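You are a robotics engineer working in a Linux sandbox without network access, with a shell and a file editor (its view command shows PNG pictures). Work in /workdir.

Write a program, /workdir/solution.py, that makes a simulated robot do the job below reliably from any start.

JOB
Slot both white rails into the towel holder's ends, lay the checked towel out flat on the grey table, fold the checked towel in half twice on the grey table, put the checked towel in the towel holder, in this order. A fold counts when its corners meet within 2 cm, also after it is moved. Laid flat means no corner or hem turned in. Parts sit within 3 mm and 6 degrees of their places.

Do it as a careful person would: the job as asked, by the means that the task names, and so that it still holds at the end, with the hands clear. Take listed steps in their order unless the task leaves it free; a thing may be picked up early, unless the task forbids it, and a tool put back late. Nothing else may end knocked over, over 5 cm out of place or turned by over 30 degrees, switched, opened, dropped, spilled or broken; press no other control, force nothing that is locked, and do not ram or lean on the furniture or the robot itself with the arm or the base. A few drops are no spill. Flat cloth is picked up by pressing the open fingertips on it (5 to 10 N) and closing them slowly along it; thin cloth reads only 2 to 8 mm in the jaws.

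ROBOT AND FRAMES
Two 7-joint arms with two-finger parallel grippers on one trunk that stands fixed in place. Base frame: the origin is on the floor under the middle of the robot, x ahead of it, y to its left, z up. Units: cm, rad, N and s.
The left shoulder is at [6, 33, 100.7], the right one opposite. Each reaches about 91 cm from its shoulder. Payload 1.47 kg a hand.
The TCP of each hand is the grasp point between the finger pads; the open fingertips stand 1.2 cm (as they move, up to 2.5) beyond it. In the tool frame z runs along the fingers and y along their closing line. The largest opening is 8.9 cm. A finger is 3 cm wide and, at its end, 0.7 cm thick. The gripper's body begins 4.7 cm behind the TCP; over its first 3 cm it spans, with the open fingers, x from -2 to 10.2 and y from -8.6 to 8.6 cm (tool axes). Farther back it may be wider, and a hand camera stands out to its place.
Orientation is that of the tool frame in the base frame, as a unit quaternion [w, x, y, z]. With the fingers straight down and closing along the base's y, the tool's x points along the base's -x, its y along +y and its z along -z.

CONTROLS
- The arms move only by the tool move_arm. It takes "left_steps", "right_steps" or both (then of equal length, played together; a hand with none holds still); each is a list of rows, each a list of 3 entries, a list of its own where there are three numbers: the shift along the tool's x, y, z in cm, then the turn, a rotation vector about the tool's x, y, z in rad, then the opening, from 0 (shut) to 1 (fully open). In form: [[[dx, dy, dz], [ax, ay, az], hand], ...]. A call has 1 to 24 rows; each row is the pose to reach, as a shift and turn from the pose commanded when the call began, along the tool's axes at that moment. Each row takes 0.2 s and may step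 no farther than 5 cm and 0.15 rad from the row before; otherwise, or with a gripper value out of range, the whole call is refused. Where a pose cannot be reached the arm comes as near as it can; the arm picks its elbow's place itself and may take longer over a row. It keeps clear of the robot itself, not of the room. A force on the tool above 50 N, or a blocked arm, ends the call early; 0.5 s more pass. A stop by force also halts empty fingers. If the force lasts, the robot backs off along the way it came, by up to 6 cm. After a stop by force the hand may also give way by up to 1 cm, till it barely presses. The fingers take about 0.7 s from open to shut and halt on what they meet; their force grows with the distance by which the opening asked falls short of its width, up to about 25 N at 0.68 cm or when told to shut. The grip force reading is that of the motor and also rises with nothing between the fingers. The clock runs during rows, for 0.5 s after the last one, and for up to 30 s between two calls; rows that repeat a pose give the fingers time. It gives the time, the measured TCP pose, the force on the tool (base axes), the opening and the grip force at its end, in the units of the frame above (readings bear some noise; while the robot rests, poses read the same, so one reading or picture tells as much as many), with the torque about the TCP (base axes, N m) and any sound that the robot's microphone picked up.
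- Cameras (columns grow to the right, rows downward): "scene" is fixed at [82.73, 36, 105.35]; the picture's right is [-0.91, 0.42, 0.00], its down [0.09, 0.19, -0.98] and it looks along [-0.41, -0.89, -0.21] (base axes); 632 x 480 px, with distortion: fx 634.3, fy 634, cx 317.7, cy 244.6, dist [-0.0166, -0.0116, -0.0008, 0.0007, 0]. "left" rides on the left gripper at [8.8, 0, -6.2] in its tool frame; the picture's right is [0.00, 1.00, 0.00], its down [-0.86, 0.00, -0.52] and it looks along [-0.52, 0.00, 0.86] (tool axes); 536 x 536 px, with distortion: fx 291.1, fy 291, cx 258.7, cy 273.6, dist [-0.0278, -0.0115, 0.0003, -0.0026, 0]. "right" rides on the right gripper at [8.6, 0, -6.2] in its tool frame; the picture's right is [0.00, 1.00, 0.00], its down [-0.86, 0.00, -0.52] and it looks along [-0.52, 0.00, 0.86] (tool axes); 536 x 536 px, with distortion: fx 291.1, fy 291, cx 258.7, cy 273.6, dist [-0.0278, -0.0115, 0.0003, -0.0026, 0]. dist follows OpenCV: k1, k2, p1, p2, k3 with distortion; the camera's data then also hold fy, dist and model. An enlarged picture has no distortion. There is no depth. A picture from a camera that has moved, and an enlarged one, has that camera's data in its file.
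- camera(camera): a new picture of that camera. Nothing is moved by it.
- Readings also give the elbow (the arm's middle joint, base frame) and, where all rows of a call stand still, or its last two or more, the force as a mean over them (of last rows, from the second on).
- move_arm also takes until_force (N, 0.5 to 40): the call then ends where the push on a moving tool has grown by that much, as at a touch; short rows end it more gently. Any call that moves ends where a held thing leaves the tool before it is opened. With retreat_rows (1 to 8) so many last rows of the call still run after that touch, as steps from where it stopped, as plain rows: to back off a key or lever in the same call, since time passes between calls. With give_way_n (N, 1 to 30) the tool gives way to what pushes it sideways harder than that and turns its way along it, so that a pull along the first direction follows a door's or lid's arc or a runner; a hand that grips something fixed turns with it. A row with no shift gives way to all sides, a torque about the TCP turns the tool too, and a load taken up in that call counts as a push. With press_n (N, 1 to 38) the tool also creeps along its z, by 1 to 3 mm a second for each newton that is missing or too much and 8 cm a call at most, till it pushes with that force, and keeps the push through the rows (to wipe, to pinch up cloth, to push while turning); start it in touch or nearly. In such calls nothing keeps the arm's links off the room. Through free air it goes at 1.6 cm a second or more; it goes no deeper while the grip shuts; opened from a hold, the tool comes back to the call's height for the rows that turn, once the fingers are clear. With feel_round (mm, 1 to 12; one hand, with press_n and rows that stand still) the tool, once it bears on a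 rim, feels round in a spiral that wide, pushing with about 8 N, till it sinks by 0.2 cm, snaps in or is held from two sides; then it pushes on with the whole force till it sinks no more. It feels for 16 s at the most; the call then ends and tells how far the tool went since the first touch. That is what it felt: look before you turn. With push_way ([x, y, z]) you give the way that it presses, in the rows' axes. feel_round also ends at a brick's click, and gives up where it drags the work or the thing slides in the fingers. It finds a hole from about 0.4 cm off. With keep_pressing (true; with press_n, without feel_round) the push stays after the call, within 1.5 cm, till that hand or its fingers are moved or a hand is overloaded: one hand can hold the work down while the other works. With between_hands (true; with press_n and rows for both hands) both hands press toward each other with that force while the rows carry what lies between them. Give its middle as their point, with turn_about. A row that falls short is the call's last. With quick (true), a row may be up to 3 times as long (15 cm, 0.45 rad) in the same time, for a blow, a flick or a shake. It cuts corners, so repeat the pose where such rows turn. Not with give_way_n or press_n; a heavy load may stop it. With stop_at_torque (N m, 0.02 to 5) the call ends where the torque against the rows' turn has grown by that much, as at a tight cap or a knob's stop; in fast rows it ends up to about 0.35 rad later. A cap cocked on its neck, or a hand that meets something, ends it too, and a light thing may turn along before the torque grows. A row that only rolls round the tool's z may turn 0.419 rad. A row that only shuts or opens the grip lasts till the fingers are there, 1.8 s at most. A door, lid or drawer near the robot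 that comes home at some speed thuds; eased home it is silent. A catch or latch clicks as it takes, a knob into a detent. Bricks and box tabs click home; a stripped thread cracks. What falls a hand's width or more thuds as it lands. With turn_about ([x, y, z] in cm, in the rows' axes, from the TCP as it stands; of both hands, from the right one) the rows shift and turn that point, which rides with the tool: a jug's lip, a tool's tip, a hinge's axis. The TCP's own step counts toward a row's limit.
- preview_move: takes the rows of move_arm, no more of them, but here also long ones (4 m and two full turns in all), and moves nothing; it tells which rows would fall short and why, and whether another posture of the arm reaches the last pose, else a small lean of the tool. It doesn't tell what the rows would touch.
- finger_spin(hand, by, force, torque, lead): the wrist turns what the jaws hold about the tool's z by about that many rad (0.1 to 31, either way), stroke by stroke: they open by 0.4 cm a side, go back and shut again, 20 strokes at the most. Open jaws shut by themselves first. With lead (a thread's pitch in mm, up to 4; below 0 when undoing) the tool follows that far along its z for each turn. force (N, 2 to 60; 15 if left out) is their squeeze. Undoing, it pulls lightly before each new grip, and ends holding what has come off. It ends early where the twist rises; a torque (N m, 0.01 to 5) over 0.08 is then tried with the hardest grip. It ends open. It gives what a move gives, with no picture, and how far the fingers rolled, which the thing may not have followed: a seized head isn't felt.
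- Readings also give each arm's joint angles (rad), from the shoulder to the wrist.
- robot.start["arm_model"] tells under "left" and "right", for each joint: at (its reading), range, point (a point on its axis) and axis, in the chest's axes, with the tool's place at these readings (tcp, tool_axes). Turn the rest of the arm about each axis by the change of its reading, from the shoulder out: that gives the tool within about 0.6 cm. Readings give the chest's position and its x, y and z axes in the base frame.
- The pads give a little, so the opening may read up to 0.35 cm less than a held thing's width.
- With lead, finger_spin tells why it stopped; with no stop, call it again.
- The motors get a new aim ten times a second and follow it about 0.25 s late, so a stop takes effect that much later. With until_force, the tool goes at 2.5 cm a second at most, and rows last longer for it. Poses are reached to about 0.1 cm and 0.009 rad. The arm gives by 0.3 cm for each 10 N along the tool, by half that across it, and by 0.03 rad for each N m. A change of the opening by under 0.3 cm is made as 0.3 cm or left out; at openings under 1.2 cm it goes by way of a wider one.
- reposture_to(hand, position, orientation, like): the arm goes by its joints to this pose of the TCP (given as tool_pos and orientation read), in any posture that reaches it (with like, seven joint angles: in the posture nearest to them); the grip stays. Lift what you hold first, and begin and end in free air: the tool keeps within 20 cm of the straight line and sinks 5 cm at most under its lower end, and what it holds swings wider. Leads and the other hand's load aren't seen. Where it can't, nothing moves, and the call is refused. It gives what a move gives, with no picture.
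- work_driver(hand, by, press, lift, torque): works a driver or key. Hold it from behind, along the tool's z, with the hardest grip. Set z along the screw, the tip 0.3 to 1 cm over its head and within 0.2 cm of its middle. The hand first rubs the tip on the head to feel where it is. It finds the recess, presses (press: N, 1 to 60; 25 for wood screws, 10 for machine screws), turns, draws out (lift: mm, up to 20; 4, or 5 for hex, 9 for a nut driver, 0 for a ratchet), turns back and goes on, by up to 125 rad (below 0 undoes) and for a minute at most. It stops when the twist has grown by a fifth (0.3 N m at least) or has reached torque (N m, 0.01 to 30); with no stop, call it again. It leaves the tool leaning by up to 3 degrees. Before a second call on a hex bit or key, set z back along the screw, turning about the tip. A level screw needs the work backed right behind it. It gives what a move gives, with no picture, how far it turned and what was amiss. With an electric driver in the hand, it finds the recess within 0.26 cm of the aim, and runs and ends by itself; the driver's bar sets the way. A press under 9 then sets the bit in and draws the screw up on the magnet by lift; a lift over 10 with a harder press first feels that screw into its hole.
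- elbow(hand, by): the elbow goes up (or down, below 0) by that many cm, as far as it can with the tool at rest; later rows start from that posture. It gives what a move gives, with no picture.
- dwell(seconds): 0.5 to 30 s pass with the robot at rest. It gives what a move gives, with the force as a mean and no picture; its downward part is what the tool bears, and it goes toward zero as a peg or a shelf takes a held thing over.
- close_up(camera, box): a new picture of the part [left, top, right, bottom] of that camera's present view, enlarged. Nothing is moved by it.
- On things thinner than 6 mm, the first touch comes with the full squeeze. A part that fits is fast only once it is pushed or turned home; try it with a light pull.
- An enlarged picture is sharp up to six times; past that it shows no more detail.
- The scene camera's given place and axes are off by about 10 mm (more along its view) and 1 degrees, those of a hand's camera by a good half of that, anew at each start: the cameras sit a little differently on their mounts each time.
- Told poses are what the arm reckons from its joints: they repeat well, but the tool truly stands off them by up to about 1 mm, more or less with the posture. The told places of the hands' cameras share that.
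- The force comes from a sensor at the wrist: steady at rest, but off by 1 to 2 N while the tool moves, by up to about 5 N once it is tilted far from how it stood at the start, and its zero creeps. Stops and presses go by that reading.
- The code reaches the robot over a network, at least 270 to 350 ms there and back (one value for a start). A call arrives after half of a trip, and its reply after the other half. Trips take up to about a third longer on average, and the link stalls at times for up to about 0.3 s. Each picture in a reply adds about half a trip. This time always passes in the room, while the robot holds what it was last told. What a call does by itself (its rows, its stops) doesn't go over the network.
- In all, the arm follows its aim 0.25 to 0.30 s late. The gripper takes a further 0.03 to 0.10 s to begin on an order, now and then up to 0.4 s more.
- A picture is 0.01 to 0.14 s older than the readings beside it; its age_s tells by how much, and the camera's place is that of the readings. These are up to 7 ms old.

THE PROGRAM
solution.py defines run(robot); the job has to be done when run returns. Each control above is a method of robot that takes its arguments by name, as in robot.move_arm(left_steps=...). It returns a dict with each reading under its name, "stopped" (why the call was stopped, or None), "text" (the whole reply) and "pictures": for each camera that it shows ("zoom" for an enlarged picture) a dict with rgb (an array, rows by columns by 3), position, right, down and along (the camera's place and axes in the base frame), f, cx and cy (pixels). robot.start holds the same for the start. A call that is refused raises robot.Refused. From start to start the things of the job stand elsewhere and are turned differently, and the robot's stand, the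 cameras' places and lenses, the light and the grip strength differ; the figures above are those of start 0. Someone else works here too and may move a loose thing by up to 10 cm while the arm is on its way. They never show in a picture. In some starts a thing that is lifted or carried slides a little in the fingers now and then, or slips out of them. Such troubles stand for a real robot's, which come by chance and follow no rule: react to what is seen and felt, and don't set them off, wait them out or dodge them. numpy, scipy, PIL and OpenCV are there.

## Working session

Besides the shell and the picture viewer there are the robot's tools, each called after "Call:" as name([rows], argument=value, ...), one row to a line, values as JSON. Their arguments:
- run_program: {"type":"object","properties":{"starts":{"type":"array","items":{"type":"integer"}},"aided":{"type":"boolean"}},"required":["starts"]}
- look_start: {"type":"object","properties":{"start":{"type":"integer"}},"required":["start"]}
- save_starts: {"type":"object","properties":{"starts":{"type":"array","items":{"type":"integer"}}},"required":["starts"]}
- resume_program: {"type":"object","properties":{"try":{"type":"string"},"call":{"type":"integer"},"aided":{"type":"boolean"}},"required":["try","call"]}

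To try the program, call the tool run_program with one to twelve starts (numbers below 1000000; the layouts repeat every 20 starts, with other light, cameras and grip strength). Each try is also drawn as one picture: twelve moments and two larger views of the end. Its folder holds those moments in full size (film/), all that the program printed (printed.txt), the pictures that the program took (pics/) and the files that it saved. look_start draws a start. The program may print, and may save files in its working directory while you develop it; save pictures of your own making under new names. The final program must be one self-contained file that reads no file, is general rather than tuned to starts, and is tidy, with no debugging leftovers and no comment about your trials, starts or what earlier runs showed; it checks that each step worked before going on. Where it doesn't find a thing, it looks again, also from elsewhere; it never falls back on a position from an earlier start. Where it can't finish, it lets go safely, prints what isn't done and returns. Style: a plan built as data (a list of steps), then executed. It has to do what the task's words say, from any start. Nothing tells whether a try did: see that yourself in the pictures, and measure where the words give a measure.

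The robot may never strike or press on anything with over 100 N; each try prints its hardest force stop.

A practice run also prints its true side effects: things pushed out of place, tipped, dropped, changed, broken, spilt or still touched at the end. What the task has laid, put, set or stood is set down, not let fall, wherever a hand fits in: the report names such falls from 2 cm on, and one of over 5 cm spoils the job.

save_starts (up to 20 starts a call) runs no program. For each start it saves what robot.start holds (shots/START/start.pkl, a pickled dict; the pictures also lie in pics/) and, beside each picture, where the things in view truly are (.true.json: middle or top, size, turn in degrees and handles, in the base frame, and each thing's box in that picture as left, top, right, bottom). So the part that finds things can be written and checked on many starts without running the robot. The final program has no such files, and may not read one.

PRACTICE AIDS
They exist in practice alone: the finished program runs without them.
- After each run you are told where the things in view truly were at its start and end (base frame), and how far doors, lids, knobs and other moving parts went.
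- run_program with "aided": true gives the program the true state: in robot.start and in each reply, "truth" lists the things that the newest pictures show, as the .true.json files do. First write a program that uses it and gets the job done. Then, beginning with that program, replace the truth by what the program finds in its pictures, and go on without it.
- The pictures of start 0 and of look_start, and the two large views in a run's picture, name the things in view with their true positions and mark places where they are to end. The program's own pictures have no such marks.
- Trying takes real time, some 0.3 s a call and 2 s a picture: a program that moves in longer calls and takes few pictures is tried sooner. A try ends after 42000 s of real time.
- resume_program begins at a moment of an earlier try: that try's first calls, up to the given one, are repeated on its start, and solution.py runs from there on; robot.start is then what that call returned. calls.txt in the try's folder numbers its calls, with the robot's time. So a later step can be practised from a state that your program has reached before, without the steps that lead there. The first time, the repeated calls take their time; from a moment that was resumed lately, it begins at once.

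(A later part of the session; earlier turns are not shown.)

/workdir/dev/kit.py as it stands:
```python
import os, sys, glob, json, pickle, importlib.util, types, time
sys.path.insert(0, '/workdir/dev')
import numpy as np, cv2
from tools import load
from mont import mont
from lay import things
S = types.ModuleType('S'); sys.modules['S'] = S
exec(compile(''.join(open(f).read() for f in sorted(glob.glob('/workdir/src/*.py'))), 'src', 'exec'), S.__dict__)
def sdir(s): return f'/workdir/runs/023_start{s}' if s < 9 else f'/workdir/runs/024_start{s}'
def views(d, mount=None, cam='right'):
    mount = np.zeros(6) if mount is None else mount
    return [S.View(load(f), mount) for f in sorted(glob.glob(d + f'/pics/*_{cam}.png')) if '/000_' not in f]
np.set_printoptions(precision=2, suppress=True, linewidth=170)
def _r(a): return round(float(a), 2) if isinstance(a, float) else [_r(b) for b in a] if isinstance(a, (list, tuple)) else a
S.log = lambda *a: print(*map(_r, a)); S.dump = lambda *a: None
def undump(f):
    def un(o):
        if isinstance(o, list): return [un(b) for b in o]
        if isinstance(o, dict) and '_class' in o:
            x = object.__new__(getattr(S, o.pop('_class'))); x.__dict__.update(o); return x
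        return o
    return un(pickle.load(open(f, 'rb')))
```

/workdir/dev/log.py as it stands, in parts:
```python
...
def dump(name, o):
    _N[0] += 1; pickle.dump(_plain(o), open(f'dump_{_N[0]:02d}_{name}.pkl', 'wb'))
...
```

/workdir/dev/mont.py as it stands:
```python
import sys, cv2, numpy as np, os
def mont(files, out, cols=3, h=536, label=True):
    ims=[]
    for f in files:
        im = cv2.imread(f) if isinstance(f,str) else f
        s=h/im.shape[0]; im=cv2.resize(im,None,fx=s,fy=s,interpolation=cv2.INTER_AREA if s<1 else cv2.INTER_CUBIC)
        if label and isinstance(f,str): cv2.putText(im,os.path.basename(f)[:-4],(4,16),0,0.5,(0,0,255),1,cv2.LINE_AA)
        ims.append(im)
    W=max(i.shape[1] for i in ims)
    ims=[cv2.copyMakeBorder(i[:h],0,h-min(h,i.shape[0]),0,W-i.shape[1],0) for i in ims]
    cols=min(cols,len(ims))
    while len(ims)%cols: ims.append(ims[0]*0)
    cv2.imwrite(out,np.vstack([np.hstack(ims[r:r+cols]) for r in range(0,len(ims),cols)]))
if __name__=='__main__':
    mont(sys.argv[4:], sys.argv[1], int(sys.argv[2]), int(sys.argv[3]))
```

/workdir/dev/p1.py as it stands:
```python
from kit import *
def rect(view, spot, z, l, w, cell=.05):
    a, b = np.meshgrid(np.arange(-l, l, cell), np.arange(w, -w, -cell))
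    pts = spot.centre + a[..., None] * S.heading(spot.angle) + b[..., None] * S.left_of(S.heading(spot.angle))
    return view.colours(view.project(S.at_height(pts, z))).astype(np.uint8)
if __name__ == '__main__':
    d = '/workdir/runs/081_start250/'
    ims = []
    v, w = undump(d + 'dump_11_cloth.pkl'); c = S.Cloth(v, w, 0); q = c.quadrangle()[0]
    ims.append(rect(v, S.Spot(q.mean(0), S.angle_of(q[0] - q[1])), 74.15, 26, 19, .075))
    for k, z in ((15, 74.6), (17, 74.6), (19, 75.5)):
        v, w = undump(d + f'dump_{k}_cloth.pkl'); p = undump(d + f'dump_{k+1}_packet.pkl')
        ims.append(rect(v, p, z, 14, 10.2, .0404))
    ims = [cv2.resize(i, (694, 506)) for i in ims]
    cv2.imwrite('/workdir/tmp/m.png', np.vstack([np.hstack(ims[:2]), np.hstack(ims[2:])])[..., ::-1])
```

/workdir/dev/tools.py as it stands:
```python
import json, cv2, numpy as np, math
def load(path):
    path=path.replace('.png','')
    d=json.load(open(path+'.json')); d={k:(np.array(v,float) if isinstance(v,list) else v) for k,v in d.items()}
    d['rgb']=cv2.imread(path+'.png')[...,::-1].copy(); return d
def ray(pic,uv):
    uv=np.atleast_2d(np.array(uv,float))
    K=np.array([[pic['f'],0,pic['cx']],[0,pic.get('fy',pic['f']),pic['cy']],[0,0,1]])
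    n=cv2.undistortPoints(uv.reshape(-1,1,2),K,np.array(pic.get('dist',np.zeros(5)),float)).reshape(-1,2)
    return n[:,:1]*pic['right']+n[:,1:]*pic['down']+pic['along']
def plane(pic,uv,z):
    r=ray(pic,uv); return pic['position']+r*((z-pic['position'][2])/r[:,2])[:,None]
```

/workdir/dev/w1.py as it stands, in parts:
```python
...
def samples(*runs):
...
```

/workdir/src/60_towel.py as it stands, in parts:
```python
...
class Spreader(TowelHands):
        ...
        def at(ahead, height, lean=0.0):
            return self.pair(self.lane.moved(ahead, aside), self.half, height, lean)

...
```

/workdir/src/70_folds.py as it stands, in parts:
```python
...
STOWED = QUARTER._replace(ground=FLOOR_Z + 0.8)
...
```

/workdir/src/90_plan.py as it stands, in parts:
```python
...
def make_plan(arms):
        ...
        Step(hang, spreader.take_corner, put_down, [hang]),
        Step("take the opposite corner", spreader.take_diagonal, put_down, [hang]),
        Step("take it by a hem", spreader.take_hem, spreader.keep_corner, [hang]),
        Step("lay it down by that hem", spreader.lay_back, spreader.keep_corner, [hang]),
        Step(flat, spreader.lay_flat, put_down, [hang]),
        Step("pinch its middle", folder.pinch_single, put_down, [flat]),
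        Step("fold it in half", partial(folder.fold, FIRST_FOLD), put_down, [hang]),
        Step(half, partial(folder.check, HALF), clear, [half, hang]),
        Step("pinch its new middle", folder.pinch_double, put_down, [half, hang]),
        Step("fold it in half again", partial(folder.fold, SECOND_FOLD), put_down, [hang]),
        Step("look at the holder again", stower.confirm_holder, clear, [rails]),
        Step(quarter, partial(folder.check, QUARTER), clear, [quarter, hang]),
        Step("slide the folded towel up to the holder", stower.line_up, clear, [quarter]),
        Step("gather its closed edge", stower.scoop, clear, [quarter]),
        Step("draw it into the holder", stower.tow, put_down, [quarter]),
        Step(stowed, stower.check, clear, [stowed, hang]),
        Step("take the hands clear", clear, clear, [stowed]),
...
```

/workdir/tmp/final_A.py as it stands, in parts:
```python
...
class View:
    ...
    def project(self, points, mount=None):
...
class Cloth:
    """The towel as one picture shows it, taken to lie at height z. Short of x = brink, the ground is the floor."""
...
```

```bash
cd /workdir; cat src/50_cloth.py; ls runs/111_start370 | head -60; grep -E "proud|spread|folded" runs/111_start370/printed.txt | cut -c1-200
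```

```text
# ---------------------------------------------------------------- seeing the towel and the free table

TOWEL_LENGTH, TOWEL_WIDTH = 47.2, 33.2
CLOTH_Z = TABLE_Z + 0.2
OUTLINE_STEP = 0.15
TRUE_CORNER = 1.5
CHECK_SIZE = 5.93
Stripes = collections.namedtuple("Stripes", "corner ways offsets stray")


def is_yellow(tones):
    return (tones[..., 1] > 0.38) & (tones[..., 1] > 1.9 * tones[..., 0])


def fit_line(points):
    """A point on the line through the points, its direction from the first to the last, and their scatter."""
    middle = points.mean(0)
    _, spread, ways = np.linalg.svd(points - middle, full_matrices=False)
    return middle, ways[0] * math.copysign(1.0, ways[0] @ (points[-1] - points[0])), spread[1] / math.sqrt(len(points))


def crossing(one, other):
    """Where two lines, each a point and a direction, meet."""
    return one[0] + one[1] * ((other[0] - one[0]) @ left_of(other[1])) / (one[1] @ left_of(other[1]) + 1e-9)


def side_lengths(corners):
    return np.linalg.norm(corners - np.roll(corners, -1, 0), axis=1)


@dataclass
class Corner:
    """A pointed place of the towel's outline; its edges lead anticlockwise and clockwise from the tip.

    The lower the flaw, the more it looks like a true corner that lies flat.
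    """
    tip: np.ndarray
    edges: np.ndarray
    flaw: float

    @property
    def inward(self):
        return unit(self.edges.sum(0))


class Cloth:
    """The towel as one picture shows it, taken to lie at height z. Short of x = brink, the ground is the floor."""

    def __init__(self, view, near, brink, z=CLOTH_Z):
        self.chart = chart = Chart(near, 42, 0.14)
        self.tones, seen = chart.draw(view, z)
        self.yellow = is_yellow(self.tones) & seen
        warmth = ndimage.gaussian_filter(self.tones[..., 0] + self.tones[..., 1], 0.7)
        light, share = (ndimage.gaussian_filter(layer, 7) for layer in (self.tones[..., 2] * self.yellow, 1.0 * self.yellow))
        striped = ((warmth > 0.13) & (self.tones[..., 0] < 0.18) & ((self.tones[..., 2] + 0.25) * share > light) &
                   chart.grown(self.yellow, 1.2) & seen & (chart.points[..., 0] > brink + 1))
        mask = (striped | self.yellow) & (warmth > cv2.dilate(warmth, chart.disc(0.3)) / 2)
        patches = chart.patches(chart.tidy(mask, 0.55, 0.15), 25)
        if not patches:
            raise Trouble("the towel is not in sight")
        self.mask = ndimage.binary_fill_holes(patches[0])
        self.area = self.mask.sum() * chart.cell**2
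        self.centre = chart.points[self.mask].mean(0)
        self.unseen = chart.grown(~seen, 0.8)
        self.cut_at = chart.points[self.mask & self.unseen]
        self.outline = self._trace()

    def _trace(self):
        """Evenly spaced points round the towel, anticlockwise."""
        contour = max(cv2.findContours(self.mask.astype(np.uint8), cv2.RETR_EXTERNAL, cv2.CHAIN_APPROX_NONE)[0], key=len)
        points = ndimage.gaussian_filter1d(self.chart.place(contour[:, 0]), 1.2, axis=0, mode="wrap")
        if cv2.contourArea(points.astype(np.float32), oriented=True) < 0:
            points = points[::-1]
        run = np.concatenate([[0], np.cumsum(np.linalg.norm(np.diff(points, axis=0), axis=1))])
        return np.stack([np.interp(np.arange(0, run[-1], OUTLINE_STEP), run, column) for column in points.T], axis=1)

    def at(self, layer, points):
        column, row = np.moveaxis(np.clip(self.chart.pixel(points).round().astype(int), 0, self.chart.size - 1), -1, 0)
        return layer[row, column]

    def corners(self):
        """The pointed places of the outline, the most corner-like first."""
        span = round(2.5 / OUTLINE_STEP)
        before, after = self.outline - np.roll(self.outline, span, 0), np.roll(self.outline, -span, 0) - self.outline
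        turns = np.arctan2(before[:, 0] * after[:, 1] - before[:, 1] * after[:, 0], (before * after).sum(1))
        peaks = np.flatnonzero((turns > 0.7) & (turns == ndimage.maximum_filter1d(turns, 2 * span, mode="wrap")))
        return sorted((self._corner(k) for k in peaks if not self.at(self.unseen, self.outline[k])),
                      key=lambda corner: corner.flaw)

    def _corner(self, index):
        """A true corner is square and sharp, and holds one plain, evenly lit check with a stripe on each side."""
        steps = np.arange(round(0.7 / OUTLINE_STEP), round(5.5 / OUTLINE_STEP))
        lines = [fit_line(self.outline.take(index + side * steps, axis=0, mode="wrap")) for side in (1, -1)]
        edges, tip = np.array([line[1] for line in lines]), self.outline[index]
        bluntness = np.linalg.norm(crossing(*lines) - tip)
        if bluntness < 1.2:
            tip = crossing(*lines)
        grid = tip + np.moveaxis(np.meshgrid(*[np.arange(1.2, 6.7, 0.2)] * 2, indexing="ij"), 0, -1) @ edges
        yellow, light = self.at(self.yellow, grid), self.at(self.tones[..., 2], grid)
        flaws = [abs(edges[0] @ edges[1]) / 0.4, max(line[2] for line in lines) / 0.3, bluntness / 1.5,
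                 (1 - yellow[:12, :12].mean()) / 0.2, light[:12, :12].std() / 0.15,
                 yellow[12:, :12].mean(1).min(), yellow[:12, 12:].mean(0).min()]
        return Corner(tip, edges, float(np.linalg.norm(flaws)))

    def tip_toward(self, way):
        """The most corner-like place at the end of the towel that reaches farthest this way."""
        tip = self.outline[np.argmax(self.outline @ way)]
        for corner in self.corners():
            if (tip - corner.tip) @ way < (6 if corner.flaw < TRUE_CORNER else 1.5):
                return corner
        around = self.chart.points[self.mask]
        inward = angle_of(around[np.linalg.norm(around - tip, axis=1) < 6].mean(0) - tip)
        return Corner(tip, np.array([heading(inward - PI / 4), heading(inward + PI / 4)]), 3.0)

    def side_line(self, start, way, length):
        """The line that fits the outline beside a stretch from start along way, and how far the outline covers that."""
        offsets = self.outline - start
        along = offsets @ way
        near = np.flatnonzero((along > 1) & (along < length) & (abs(offsets @ left_of(way)) < 0.7 + 0.12 * along))
        if len(near) < 10:
            return (start, way, math.inf), 0.0
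        return fit_line(self.outline[near[np.argsort(along[near])]]), len(near) * OUTLINE_STEP

    def hem_toward(self, way):
        """The middle of a hem that lies open this way, facing outward, or None. Its corners may be turned in a little."""
        for corner, side in itertools.product(self.corners(), (1, -1)):
            along = corner.edges[0 if side > 0 else 1]
            if corner.flaw > TRUE_CORNER + 1 or side * left_of(along) @ way > -0.75:
                continue
            (point, along, scatter), covered = self.side_line(corner.tip, along, TOWEL_WIDTH - 6)
            outward = -side * left_of(along)
            start = point + along * ((corner.tip - point) @ along)
            band = (self.outline[abs((self.outline - start) @ outward + 4) < 4] - start) @ along
            first = max(band.min(), -2) if corner.flaw > 1 else 0
            log("hem?", corner.tip, corner.flaw, scatter, covered, band.max() - first)
            if scatter < 0.75 and covered > TOWEL_WIDTH - 12 and -3.5 < band.max() - first - TOWEL_WIDTH < 1.5:
                return Spot(start + along * (first + TOWEL_WIDTH / 2), angle_of(outward))
        return None

    def gap_to(self, point):
        return np.linalg.norm(self.outline - point, axis=1).min()

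    def quadrangle(self):
        """The corners of the four-sided figure that fits the outline, anticlockwise from the start of a long side.

        Also gives how far the outline strays from that figure.
        """
        corners = rectangle(*self.chart.box_round(self.mask))
        for _ in range(3):
            lines = []
            for start, end in zip(corners, np.roll(corners, -1, 0)):
                along = (self.outline - start) @ unit(end - start)
                aside = abs((self.outline - start) @ left_of(unit(end - start)))
                near = (along > 1.5) & (along < np.linalg.norm(end - start) - 1.5) & (aside < 4)
                if near.sum() < 10:
                    return corners, math.inf
                lines.append(fit_line(self.outline[near]))
            corners = np.array([crossing(lines[k - 1], lines[k]) for k in range(4)])
        border = np.concatenate([np.linspace(start, end, 40) for start, end in zip(corners, np.roll(corners, -1, 0))])
        gaps = np.linalg.norm(border[:, None] - self.outline, axis=2)
        return corners, max(gaps.min(1).max(), gaps.min(0).max() - 0.3)

    def stripes(self, ahead):
        """The two sets of stripes near the outline's corner that lies ahead and to the right.

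        Each set has a way that leads inward across it, and an offset from that corner. stray is the white area that is in neither.
        """
        chart, corners, yellowness = self.chart, self.quadrangle()[0], self.tones[..., 1]
        corner = corners[np.argmax(corners @ heading(ahead - PI / 4))]
        near = ~chart.grown(~self.mask, 1.0) & (np.linalg.norm(chart.points - corner, axis=-1) < 19)
        white = chart.points[near & (yellowness < 0.6 * np.median(yellowness[self.mask]))] - corner
        ways, offsets = np.zeros((2, 2)), np.zeros(2)
        for k, inward in enumerate((ahead + PI, ahead + PI / 2)):
            trials = [heading(inward + turn) for turn in np.linspace(-0.12, 0.12, 49)]
            counts = np.array([np.histogram(white @ way % CHECK_SIZE, 120, (0, CHECK_SIZE))[0] for way in trials], float)
            best, place = np.unravel_index(ndimage.gaussian_filter1d(counts, 6, mode="wrap").argmax(), counts.shape)
            ways[k], offsets[k] = trials[best], (place + 0.5) / 120 * CHECK_SIZE
        off_stripe = abs((white @ ways.T - offsets + CHECK_SIZE / 2) % CHECK_SIZE - CHECK_SIZE / 2).min(1) > 0.7
        return Stripes(corner, ways, offsets, off_stripe.sum() * chart.cell**2)


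@dataclass
class Spot:
    """A place on the table with a direction that counts as ahead."""
    centre: np.ndarray
    angle: float

    def at(self, ahead, left=0.0):
        return self.centre + ahead * heading(self.angle) + left * left_of(heading(self.angle))

    def moved(self, ahead, left=0.0):
        return Spot(self.at(ahead, left), self.angle)

    def locate(self, point):
        """How far ahead and to the left a point lies."""
        offset = np.asarray(point)[:2] - self.centre
        return offset @ heading(self.angle), offset @ left_of(heading(self.angle))

    def border(self, behind, ahead, right, left):
        corners = [self.at(-behind, -right), self.at(ahead, -right), self.at(ahead, left), self.at(-behind, left)]
        return np.concatenate([np.linspace(corners[k - 1], corners[k], 24) for k in range(4)])


class Table:
    """Where the table top is free, as far as it has been seen."""

    def __init__(self, views, near, holder):
        self.chart = chart = Chart(near, 52, 0.5)
        seen_at_all, taken = np.zeros((2, chart.size, chart.size), bool)
        edges = []
        for view in views:
            tones, seen = chart.draw(view)
            towel = chart.grown(chart.tidy(is_yellow(tones) & seen, 1.0, 0.5), 2.0)
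            taken |= seen & ~towel & (np.linalg.norm(tones[..., :2], axis=-1) > 0.17)
            seen_at_all |= seen
            edges += self._edges(tones, seen & ~towel, near)
        if not edges:
            raise Trouble("the table's edge is not in sight")
        self.edge = max(edges)
        taken = chart.tidy(taken, 1.0, 1.0) | ~seen_at_all
        box = chart.fill(rectangle(holder.centre, holder.angle, *HOLDER_SIZE[:2]))
        brink = chart.points[..., 0] < self.edge
        tall = taken & seen_at_all & ~chart.grown(box, 6) & ~chart.grown(brink, 2)
        self._to = {"anything": self._distances(taken | box | brink), "low things": self._distances(tall | box),
                    "tall things": self._distances(tall)}

    def _edges(self, tones, seen, near):
        """The x of every long, sharp step between the robot and the given place; the last is the table's edge."""
        steps = np.linalg.norm(tones[3:] - tones[:-3], axis=-1)
        steps = ndimage.maximum_filter1d(steps, 3, axis=0)
        usable = seen[3:] & seen[:-3] & (abs(self.chart.points[3:, :, 1] - near[1]) < 22)
        return [x for x, row, use in zip(self.chart.points[:, 0, 0], steps, usable)
                if x < near[0] - 10 and use.sum() > 50 and np.percentile(row[use], 35) > 0.12]

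    def _distances(self, taken):
        return self.chart.cell * (ndimage.distance_transform_edt(~taken) - ndimage.distance_transform_edt(taken))

    def room(self, points, to="anything"):
        """How far the points are from things on the table; "anything" takes in the table's edge."""
        column, row = np.moveaxis(np.clip(self.chart.pixel(points).round().astype(int), 0, self.chart.size - 1), -1, 0)
        return self._to[to][row, column]

    def spots(self, turns, zones, spans):
        """Places for a piece of work, the best first, each well apart from the ones before.

        turns is the range of their direction, against the mean direction of the two arms. Each zone names what
        to keep clear of, by how much, and how far the work extends behind, ahead, to the right and to the left.
        Each span names a point of the robot, a point ahead and to the left of the spot, and a range of distances.
        """
        centres = self.chart.points[::2, ::2].reshape(-1, 2)
        centres = centres[self.room(centres) > 8]
        natural = np.mean([np.arctan2(*(centres - SHOULDER[hand][:2]).T[::-1]) for hand in HANDS], axis=0)
        angles, costs = np.radians(np.arange(-60, 61, 4)), []
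        for angle in angles:
            spot = Spot(np.zeros(2), angle)
            cost = 150 * excess(angle - natural, *turns)**2 + 3 * (angle - natural - np.mean(turns))**2
            for to, wanted, extent in zones:
                cost += 40 * np.maximum(1 - self.room(centres[:, None] + spot.border(*extent), to).min(1) / wanted, 0)**2
            for anchor, point, least, most in spans:
                cost += excess(np.linalg.norm(centres + spot.at(*point) - anchor[:2], axis=1), least, most)**2 / 6
            costs.append(cost)
        costs = np.array(costs)
        for _ in range(12):
            k, j = np.unravel_index(costs.argmin(), costs.shape)
            log("spot", centres[j], math.degrees(angles[k]), float(costs[k, j]), [float(self.room(Spot(centres[j], angles[k]).border(*extent), to).min()) for to, _, extent in zones], np.array([np.linalg.norm(Spot(centres[j], angles[k]).at(*point) - anchor[:2]) for anchor, point, _, _ in spans]).round())
            yield Spot(centres[j], angles[k])
            costs[np.hypot(30 * (angles[:, None] - angles[k]), np.linalg.norm(centres - centres[j], axis=1)) < 4] = np.inf


calls.txt
dump_01_examine.pkl
dump_02_examine.pkl
dump_03_examine.pkl
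dump_04_examine.pkl
dump_05_examine.pkl
dump_06_cloth.pkl
dump_07_cloth.pkl
dump_08_cloth.pkl
dump_09_cloth.pkl
dump_10_cloth.pkl
dump_11_cloth.pkl
dump_12_cloth.pkl
dump_13_cloth.pkl
dump_14_cloth.pkl
dump_15_packet.pkl
dump_16_cloth.pkl
dump_17_packet.pkl
dump_18_cloth.pkl
dump_19_packet.pkl
dump_20_cloth.pkl
dump_21_packet.pkl
dump_22_cloth.pkl
dump_23_packet.pkl
dump_24_cloth.pkl
dump_25_packet.pkl
film
film.png
log.txt
pics
printed.txt
solution.py
state_0000.0.pkl
state_0006.7.pkl
state_0027.1.pkl
state_0034.9.pkl
state_0063.2.pkl
state_0067.9.pkl
state_0101.2.pkl
state_0106.0.pkl
state_0148.9.pkl
state_0178.4.pkl
state_0183.2.pkl
state_0225.9.pkl
state_0234.4.pkl
state_0259.6.pkl
state_0314.5.pkl
state_0372.7.pkl
state_0399.0.pkl
state_0506.0.pkl
state_0526.1.pkl
state_0559.2.pkl
state_0565.8.pkl
state_0603.4.pkl
state_0639.0.pkl
state_0643.1.pkl
state_0649.0.pkl
state_0670.0.pkl
state_0688.3.pkl
state_0707.0.pkl
```

```bash
cd /workdir; grep -E "flick" runs/11[01]_*/log.txt runs/10[0-9]_*/log.txt | cut -c1-170 | head -70; grep -E "proud|spread|folded" runs/111_start370/log.txt | cut -c1-200; sed -n 1,60p dev/z4.py
```

```text
runs/111_start362/log.txt:flick left [82.74  1.68] 5.33 [78.38 -1.49 75.24] [ 0.24 -0.33]
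runs/111_start362/log.txt:flick left [82.76  1.68] 5.27 [78.48 -1.19 75.04] [ 0.24 -0.34]
runs/111_start362/log.txt:flick right [34.58  7.1 ] 4.31 [37.48  3.93 74.73] [0.   0.01]
runs/111_start363/log.txt:flick left [82.79  6.98] 5.36 [78.7   3.55 75.2 ] [ 0.21 -0.24]
runs/111_start363/log.txt:flick left [ 32.72 -22.18] 4.43 [ 36.12 -19.26  74.74] [-0. -0.]
runs/111_start363/log.txt:flick left [82.73  7.72] 5.61 [78.52  4.01 75.19] [ 0.2  -0.22]
runs/111_start365/log.txt:flick left [84.34  5.49] 4.58 [80.99  2.53 76.81] [ 0.3  -0.33]
runs/111_start365/log.txt:flick left [84.32  5.45] 4.61 [80.81  2.48 75.18] [ 0.28 -0.33]
runs/111_start365/log.txt:flick right [32.94  5.32] 4.37 [36.11  2.44 74.63] [-0.  0.]
runs/111_start368/log.txt:flick left [88.82 17.09] 6.68 [83.21 13.57 75.4 ] [ 0.26 -0.4 ]
runs/111_start368/log.txt:flick left [42.84 27.39] 6.33 [46.24 22.08 74.61] [ 0. -0.]
runs/111_start368/log.txt:flick left [88.58 17.34] 6.52 [83.16 13.85 75.45] [ 0.25 -0.4 ]
runs/111_start368/log.txt:flick left [42.63 26.18] 4.79 [45.21 22.29 74.63] [0. 0.]
runs/111_start371/log.txt:flick right [ 81.46 -35.9 ] 5.4 [ 77.85 -31.89  74.65] [0.02 0.02]
runs/111_start371/log.txt:flick right [ 81.56 -36.02] 5.66 [ 77.78 -31.76  74.59] [0.03 0.03]
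runs/102_start325/log.txt:flick left [81.09  6.33] 4.14 [78.21  3.51 75.08] [ 0.2 -0.2]
runs/102_start325/log.txt:flick right [ 79.58 -26.44] 3.88 [ 76.85 -23.81  74.68] [0.01 0.01]
runs/102_start330/log.txt:flick left [78.19  2.91] 5.04 [74.89 -0.92 75.05] [ 0.16 -0.15]
runs/102_start330/log.txt:flick right [29.13 -2.02] 4.25 [32.56 -4.66 74.69] [0.01 0.  ]
runs/102_start331/log.txt:flick right [80.35 -2.8 ] 4.97 [76.94 -6.61 74.74] [0.16 0.06]
runs/102_start331/log.txt:flick right [ 33.45 -11.04] 4.56 [ 37.47 -13.45  74.73] [0. 0.]
runs/102_start333/log.txt:flick right [80.92 -8.67] 6.6 [ 75.81 -12.82  74.7 ] [0.05 0.02]
runs/102_start333/log.txt:flick left [30.12 -3.95] 4.76 [32.75 -8.01 74.8 ] [ 0. -0.]
runs/102_start333/log.txt:flick left [ 22.57 -36.92] 3.8 [ 25.69 -34.71  74.59] [ 0. -0.]
runs/102_start333/log.txt:flick right [ 65.8  -44.31] 4.32 [ 63.58 -40.62  74.73] [ 0. -0.]
runs/105_start338/log.txt:flick right [ 80.76 -23.2 ] 4.01 [ 77.77 -20.54  74.82] [0.05 0.06]
runs/105_start339/log.txt:flick left [80.6  16.29] 4.68 [77.18 13.07 74.76] [ 0.08 -0.09]
runs/105_start340/log.txt:flick left [80.46  7.44] 5.45 [76.83  3.32 75.02] [ 0.16 -0.15]
runs/105_start340/log.txt:flick right [35.87  3.5 ] 4.26 [39.22  0.68 74.71] [ 0. -0.]
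runs/105_start344/log.txt:flick left [71.92 18.67] 3.98 [69.49 15.54 74.75] [-0.  0.]
runs/105_start344/log.txt:flick left [ 29.12 -19.94] 4.0 [ 31.5  -16.76  74.71] [ 0. -0.]
runs/105_start346/log.txt:flick left [71.74  9.35] 5.47 [67.61  5.79 74.74] [0. 0.]
runs/107_start346/log.txt:flick right [24.44 12.67] 3.73 [26.86  9.82 74.65] [0. 0.]
runs/108_start346/log.txt:flick right [24.45 12.67] 3.71 [26.98  9.81 74.73] [ 0. -0.]
spread 0.1 stray white 0.0 [ 70.73 -19.78]
folded [33.68 23.33 33.3  23.48] 0.35 [33.83, 22.95] [ 70.81 -19.72  50.98   7.51  32.19  -6.31  51.67 -33.31]
proud 0.03 0.64 lag 0.49
spread 1.35 stray white 0.0 [63.33  2.96]
folded [23.75 17.28 23.38 16.69] 0.5 [23.52, 17.22] [ 63.66 -20.93  64.02   2.82  46.75   2.86  46.98 -20.52]
STEP slide the folded towel up to the holder 649.0
proud 0.02 0.58 lag 0.63
spread 1.44 stray white 0.0 [ 40.4  -11.73]
folded [23.64 17.29 23.51 16.63] 0.55 [23.56, 17.36] [ 47.85 -34.36  41.07 -11.72  24.53 -16.74  31.89 -39.08]
STEP see that it lies folded in the holder 707.0
proud 1.04 0.76 lag 0.94
spread 2.56 stray white 0.0 [ 49.06 -44.43]
folded [23.43 17.98 23.55 15.98] 0.62 [23.34, 17.6] [ 71.3  -50.25  48.86 -43.5   44.3  -60.89  67.34 -65.74]
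proud 2.77 0.83 lag 0.96
spread 3.8 stray white 0.0 [ 49.06 -44.42]
folded [23.68 17.97 23.43 16.1 ] 2.03 [23.4, 18.68] [ 71.54 -50.28  48.86 -43.49  44.31 -60.87  67.21 -65.78]
proud 1.59 1.28 lag 0.62
spread 2.97 stray white 0.37 [ 48.76 -44.59]
folded [23.52 17.87 23.54 16.11] 1.05 [23.29, 17.66] [ 71.34 -50.21  48.78 -43.57  44.3  -60.87  67.32 -65.81]
from kit import *
import maps
def un(o):
    if isinstance(o,list): return [un(b) for b in o]
    if isinstance(o,dict) and '_class' in o:
        x=object.__new__(getattr(S,o['_class'])); x.__dict__.update({k:un(v) for k,v in o.items() if k!='_class'}); return x
    return o
ims=[]
for s,pts in ((368,[(88.8,17.1),(83.2,13.6),(46.2,22.1),(42.8,27.4)]),(365,[(84.3,5.5),(81,2.5)]),(363,[(82.8,7),(78.7,3.5)])):
    st=pickle.load(open(sorted(glob.glob(f'/workdir/runs/111_start{s}/state_*'))[-1],'rb'))
    im=maps.base(s%20,un(st[2]['table']),un(st[1]['holder'])); lane=un(st[2]['lane'])
    maps.poly(im,S.rectangle(lane.centre,lane.angle,47.5,33.3),(0,160,0)); cv2.polylines(im,[maps.px([np.array(p) for p in pts])],False,(0,0,255),1); ims.append(im)
    print(s,lane.centre,lane.angle,[un(st[2]['table']).room(np.array(p),'tall things') for p in pts])
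cv2.imwrite('/workdir/tmp/m.png',np.hstack(ims))
```

```bash
cd /workdir; sed -i 's/Step("pinch its new middle", folder.pinch_double, put_down, \[half, hang\])/Step("pinch its new middle", folder.pinch_double, clear, [hang])/' src/90_plan.py; bash dev/build.sh dev/h32.py; cd dev; python3 z4.py; cat kit.py | head -40; cat > z5.py <<'EOF'
from kit import *
ims=[]
for n in (20,22,24):
    o=pickle.load(open(f'/workdir/runs/111_start370/dump_{n}_cloth.pkl','rb'))
    print(type(o), [type(x) for x in o])
EOF
python3 z5.py; cat y2.py | head -40
```

```text
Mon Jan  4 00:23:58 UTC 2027
368 [63.    5.57] -0.20943951023931956 [np.float64(9.340770846134703), np.float64(11.40175425099138), np.float64(28.044607324760317), np.float64(29.832867780352597)]
365 [57.   -9.35] -0.06981317007977318 [np.float64(4.743416490252569), np.float64(7.5)]
363 [55.   -7.74] -0.06981317007977318 [np.float64(18.607794065928395), np.float64(17.327723451163457)]
import os, sys, glob, json, pickle, importlib.util, types, time
sys.path.insert(0, '/workdir/dev')
import numpy as np, cv2
from tools import load
from mont import mont
from lay import things
S = types.ModuleType('S'); sys.modules['S'] = S
exec(compile(''.join(open(f).read() for f in sorted(glob.glob('/workdir/src/*.py'))), 'src', 'exec'), S.__dict__)
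def sdir(s): return f'/workdir/runs/023_start{s}' if s < 9 else f'/workdir/runs/024_start{s}'
def views(d, mount=None, cam='right'):
    mount = np.zeros(6) if mount is None else mount
    return [S.View(load(f), mount) for f in sorted(glob.glob(d + f'/pics/*_{cam}.png')) if '/000_' not in f]
np.set_printoptions(precision=2, suppress=True, linewidth=170)
def _r(a): return round(float(a), 2) if isinstance(a, float) else [_r(b) for b in a] if isinstance(a, (list, tuple)) else a
S.log = lambda *a: print(*map(_r, a)); S.dump = lambda *a: None
def undump(f):
    def un(o):
        if isinstance(o, list): return [un(b) for b in o]
        if isinstance(o, dict) and '_class' in o:
            x = object.__new__(getattr(S, o.pop('_class'))); x.__dict__.update(o); return x
        return o
    return un(pickle.load(open(f, 'rb')))
<class 'list'> [<class 'dict'>, <class 'numpy.ndarray'>]
<class 'list'> [<class 'dict'>, <class 'numpy.ndarray'>]
<class 'list'> [<class 'dict'>, <class 'numpy.ndarray'>]
from kit import *
def table(run='110'):
    R=pickle.load(open(f'/workdir/tmp/y{run}.pkl','rb'))
    for d in {r['d'] for r in R}:
        T=[(int(l.split()[0]),float(l.split()[1])) for l in open(d+'/calls.txt') if 'camera' in l]
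        for r,(c,t) in zip(sorted([r for r in R if r['d']==d],key=lambda r:int(os.path.basename(r['f']).split('_')[0])),T): r['t']=t; r['call']=c; r['n']=int(os.path.basename(r['f']).split('_')[0]); r['s']=int(d.split('start')[1])
    return sorted(R,key=lambda r:(r['s'],r['n']))
def crop(r,half=17,z=74.8,px=400,centre=None):
    p=load(r['f']); v=S.View(p,np.zeros(6)); c=r['centre'] if centre is None else centre
    g=np.linspace(half,-half,px); X,Y=np.meshgrid(g,g,indexing='ij')
    uv=v.project(np.stack([c[0]+X,c[1]+Y,0*X+z],-1).reshape(-1,3)).reshape(px,px,2).astype(np.float32)
    im=cv2.remap(np.ascontiguousarray(p['rgb'][...,::-1]),uv[...,0],uv[...,1],cv2.INTER_CUBIC)
    cv2.putText(im,f"{r['s']} #{r['n']} t{r['t']:.0f}",(4,16),0,.55,(0,0,255),2,cv2.LINE_AA); return im
if __name__=='__main__':
    R=table(os.environ.get('RUN','110'))
    if len(sys.argv)==1:
        for s in sorted({r['s'] for r in R}):
            print(s,' '.join(f"{r['n']}@{r['t']:.0f}:{r['area']:.0f}" for r in R if r['s']==s and r['t']>110 and r['area']>330 and not r['cut']))
    else:
        half,cols,px=map(int,sys.argv[1:4]); ims=[]
        for a in sys.argv[4:]:
            s,ns=a.split(':')
            for n in ns.split(','): ims.append(crop([r for r in R if r['s']==int(s) and r['n']==int(n)][0],half,px=px))
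        mont(ims,'/workdir/tmp/m.png',cols,px)
```

```bash
cd /workdir/dev; cat > z5.py <<'EOF'
from kit import *
ims=[]
for n in (20,22,24):
    view,where=undump(f'/workdir/runs/111_start370/dump_{n}_cloth.pkl')
    c=S.Cloth(view,where,20,S.STOWED.ground)
    px=600; g=np.linspace(10,-10,px); X,Y=np.meshgrid(g,g,indexing='ij'); cen=np.array([49.06,-44.43])
    uv=view.project(np.stack([cen[0]+X,cen[1]+Y,0*X+S.STOWED.ground],-1).reshape(-1,3)).reshape(px,px,2).astype(np.float32)
    print([k for k in view.__dict__])
    rgb=view.__dict__.get('rgb')
    if rgb is None:
        t=view.tones; rgb=np.clip(np.stack([t[...,0]*400+100,t[...,1]*300+60,(t[...,2]+1)*100],-1),0,255).astype(np.uint8)
    im=cv2.remap(np.ascontiguousarray(rgb[...,::-1]),uv[...,0],uv[...,1],cv2.INTER_CUBIC)
    o=((cen+10-c.outline)/20*px)[:,::-1].astype(np.int32)
    cv2.polylines(im,[o],True,(0,0,255),1); ims.append(im)
    far=c.outline[np.argsort(np.linalg.norm(c.outline-(cen+[-2,0.3]),axis=1))[0]]
    for d in np.arange(-4,1.1,0.5):
        print(n,d,c.at(c.tones,cen+[d,-0.3*d-1.0]), c.at(c.mask,cen+[d,-0.3*d-1.0]))
cv2.imwrite('/workdir/tmp/m.png',np.hstack(ims))
EOF
python3 z5.py
```

```text
['hand_open', 'rgb', 'mount', 'stated_place', 'stated_axes', 'focal', 'middle', 'dist', 'table_tone']
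20 -4.0 [ 0.25  0.33 -1.21] False
20 -3.5 [ 0.24  0.31 -1.05] False
20 -3.0 [ 0.16  0.14 -0.72] False
20 -2.5 [ 0.17  0.11 -0.56] False
20 -2.0 [ 0.13  0.09 -0.44] False
20 -1.5 [ 0.12  0.09 -0.39] False
20 -1.0 [ 0.13  0.08 -0.28] False
20 -0.5 [ 0.1   0.14 -0.19] True
20 0.0 [0.1  0.14 0.08] True
20 0.5 [0.1  0.2  0.08] True
20 1.0 [ 0.21  0.85 -0.14] True
['hand_open', 'rgb', 'mount', 'stated_place', 'stated_axes', 'focal', 'middle', 'dist', 'table_tone']
22 -4.0 [ 0.26  0.37 -1.24] False
22 -3.5 [ 0.27  0.2  -1.05] False
22 -3.0 [ 0.16  0.13 -0.72] False
22 -2.5 [ 0.14  0.1  -0.51] False
22 -2.0 [ 0.15  0.06 -0.44] False
22 -1.5 [ 0.14  0.07 -0.43] False
22 -1.0 [ 0.11  0.11 -0.37] False
22 -0.5 [ 0.12  0.11 -0.39] True
22 0.0 [0.1  0.14 0.04] True
22 0.5 [0.11 0.15 0.04] True
22 1.0 [ 0.22  0.82 -0.14] True
['hand_open', 'rgb', 'mount', 'stated_place', 'stated_axes', 'focal', 'middle', 'dist', 'table_tone']
24 -4.0 [ 0.3   0.28 -1.27] False
24 -3.5 [ 0.23  0.23 -1.01] False
24 -3.0 [ 0.17  0.12 -0.72] False
24 -2.5 [ 0.16  0.1  -0.54] False
24 -2.0 [ 0.17  0.07 -0.47] False
24 -1.5 [ 0.14  0.07 -0.43] False
24 -1.0 [ 0.12  0.11 -0.24] False
24 -0.5 [ 0.11  0.13 -0.19] True
24 0.0 [0.1  0.14 0.05] True
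24 0.5 [0.1  0.19 0.03] True
24 1.0 [ 0.22  0.77 -0.15] True
```

View /workdir/tmp/m.png

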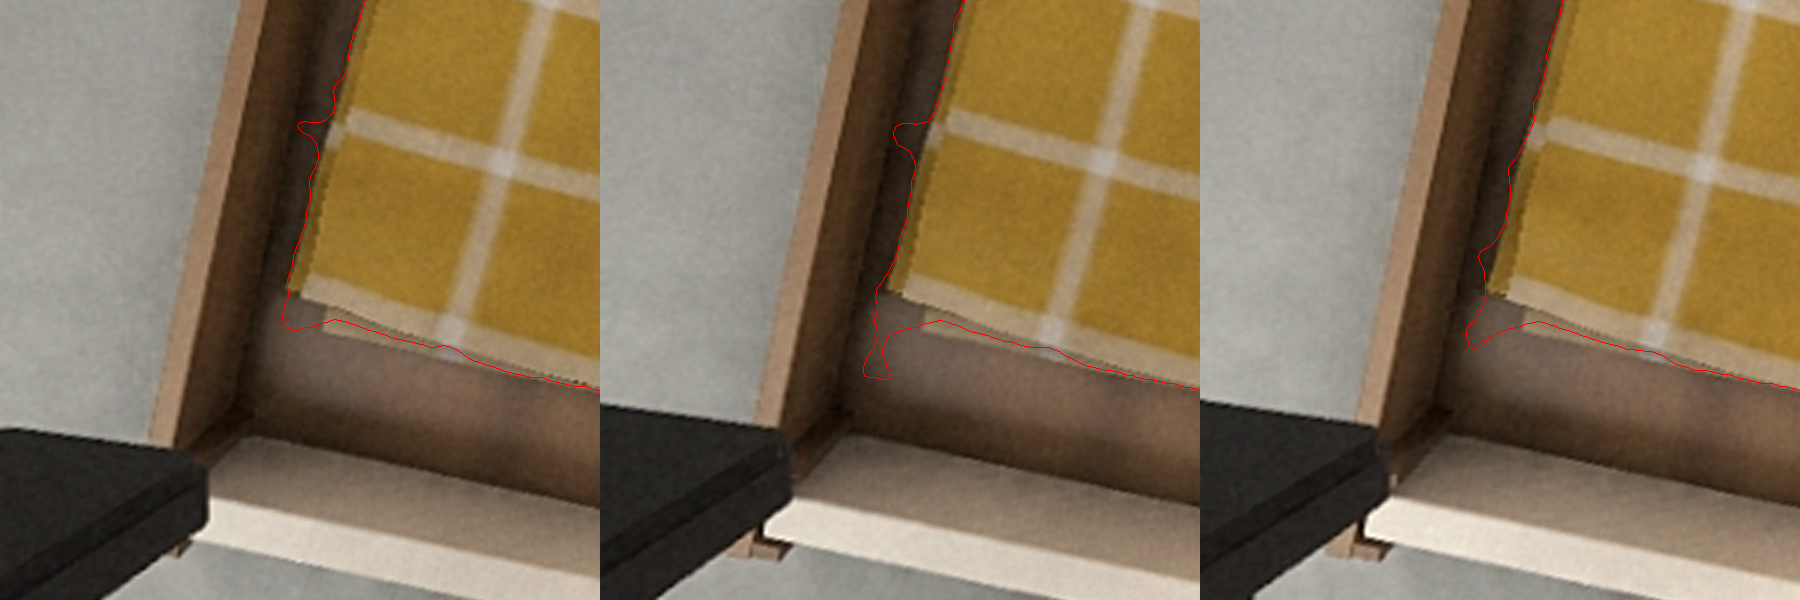

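```bash
cd /workdir/dev; grep -n -A6 "def tidy\|def disc\|def grown" ../src/20_view.py; cat z2.py | head -50; ls -d ../runs/1[01]*_* | wc -l; nproc
```

```text
117:    def disc(self, radius):
118-        size = 2 * max(1, round(radius / self.cell)) + 1
119-        return cv2.getStructuringElement(cv2.MORPH_ELLIPSE, (size, size))
120-
121:    def tidy(self, mask, close, clean):
122-        """The mask with gaps up to one radius closed and specks up to the other removed."""
123-        mask = cv2.morphologyEx(mask.astype(np.uint8), cv2.MORPH_CLOSE, self.disc(close))
124-        return cv2.morphologyEx(mask, cv2.MORPH_OPEN, self.disc(clean)) > 0
125-
126:    def grown(self, mask, radius):
127-        return cv2.dilate(mask.astype(np.uint8), self.disc(radius)) > 0
128-
129-    def patches(self, mask, least_area):
130-        """The connected parts of a mask, largest first."""
131-        labels, count = ndimage.label(mask)
132-        areas = np.bincount(labels.ravel(), minlength=count + 1)[1:] * self.cell**2
from kit import *
from w1 import samples
import math, multiprocessing as mp
S.truth=lambda *a:None
def one(s):
    out=[]; S.log=lambda *a:out.append(a)
    d=os.path.dirname(s['file']); n=int(s['file'].split('_')[-2])
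    fs=sorted((f for f in glob.glob(d+'/dump_*_cloth.pkl') if int(f.split('_')[-2])<n),key=lambda f:-int(f.split('_')[-2]))
    flat=None
    for f in fs[:8]:
        try: c=S.Cloth(*undump(f),0)
        except S.Trouble: continue
        if c.area>1450: flat=c; break
    if flat is None: return None
    q=flat.quadrangle()[0]; ang=S.nearest_turn(S.angle_of(q[1]-q[0]),0)
    outline={'c1':S.HALF,'c3':S.STOWED}.get(s['kind'],S.QUARTER)
    sp=types.SimpleNamespace(table=types.SimpleNamespace(room=lambda *a:np.ones(1)))
    def obs(dist,z): sp.cloth=S.Cloth(*undump(s['file']),0,z); return sp.cloth
    sp.observe=obs
    fo=object.__new__(S.Folder); fo.spreader=sp; fo.margins=flat.stripes(ang).offsets
    p=s['packet']; p=S.Spot(*p) if isinstance(p,tuple) else p
    if s['kind']=='c1':
        hem=S.angle_of(s['C'][:,:2].mean(0)-p.centre); p=S.Spot(p.centre,hem)
    fo.packet=p
    try: fo.check(outline); ok=True
    except S.Trouble: ok=False
    g={a[0]:a[1:] for a in out}; f=g['folded']; c=sp.cloth; Q=c.quadrangle()[0]
    Q=sorted(Q,key=lambda x:-fo.packet.locate(x)[0])
    fq=sorted(q,key=lambda x:x@S.heading(ang))
    return dict(run=s['run'],kind=s['kind'],true=s['spread'],ok=ok,est=g['spread'][0],stray=f[1],dl=f[2][0]-outline.length,dw=f[2][1]-outline.width,ends=abs(f[0][1]-f[0][3]),gaps=np.round([c.gap_to(x) for x in Q],1),proud=g.get('proud'),m=fo.margins,fg=np.round([flat.gap_to(x) for x in fq],2),C=np.array([[*fo.packet.locate(x),x[2]-74] for x in s['C']]).round(1),file=s['file'],flat=f)
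if __name__=='__main__':
    L=list(samples(*sys.argv[1:]))
    with mp.Pool(4) as P: R=[r for r in P.map(one,L) if r]
    pickle.dump(R,open('/workdir/tmp/z2.pkl','wb'))
    for r in sorted(R,key=lambda r:r['true']):
        if r['kind']=='c1': print(r['run'],r['true'],'est %.1f stray %.1f dl %.1f dw %.1f'%(r['est'],r['stray'],r['dl'],r['dw']),r['gaps'],'flat',r['fg'],r['m'].round(1),r['C'].tolist() if r['true']>1.5 else '')
56
2
```

```bash
cd /workdir/dev; sed -n 1,30p w1.py | cut -c1-220; cat > z6.py <<'EOF'
from z2 import *
if __name__=='__main__':
    L=[s for s in samples(*sys.argv[2:]) if s['kind']=='c3']
    with mp.Pool(2) as P: R=[r for r in P.map(one,L) if r]
    pickle.dump(R,open(f'/workdir/tmp/z6{sys.argv[1]}.pkl','wb')); print(len(R))
EOF
time python3 z6.py a 2>&1 | tail -3
```

```text
"""packet checks with their true corners"""
from kit import *
from p1 import rect
import re
def samples(*runs):
    for d in sorted(sum([glob.glob(f'/workdir/runs/{a}*') for a in runs],[])):
        try: L=open(d+'/log.txt').read().splitlines()
        except: continue
        packs=sorted(glob.glob(d+'/dump_*_packet.pkl'),key=lambda f:int(f.split('_')[-2]))
        P=[undump(f) for f in packs]
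        step=''; used=0
        for i,l in enumerate(L):
            if l.startswith('STEP'): step=l
            if l.startswith('folded') and i+1<len(L) and 'pairs' in L[i+1]:
                v=np.array([float(x) for x in re.findall(r'-?\d+\.\d*|inf',l)][7:15]).reshape(4,2)
                k=next((k for k in range(used,len(P)) if np.linalg.norm(P[k].centre-v.mean(0))<0.02),None)
                if k is None: continue
                used=k+1
                t=[float(x) for x in re.findall(r'-?\d+\.\d*',L[i+1])]
                C=np.array(t[:12]).reshape(4,3)+[t[12],t[13],74]
                n=int(packs[k].split('_')[-2])
                kind='c1' if 'first' in step else 'c2' if 'second' in step else 'c3' if 'lies folded' in step else 'sl'
                yield dict(run=d[14:],kind=kind,C=C,packet=P[k],file=f'{d}/dump_{n-1:02d}_cloth.pkl',quad=v,spread=max(t[-6:]) if kind!='c1' else max(t[-6:-4]))
if __name__=='__main__':
    kinds=sys.argv[1].split(','); ims=[]
    for s in samples(*sys.argv[2:]):
        if s['kind'] not in kinds: continue
        p,C=s['packet'],s['C']; view=undump(s['file'])[0]
        loc=np.array([[*p.locate(c),c[2]-74] for c in C]); o=np.argsort(-loc[:,2])
        print(s['run'],s['kind'],s['spread'],'  '.join('%d:(%5.1f %5.1f %3.1f)'%(k,*loc[k]) for k in range(4)))
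0
real	0m0.542s
user	0m0.695s
sys	0m0.051s
```

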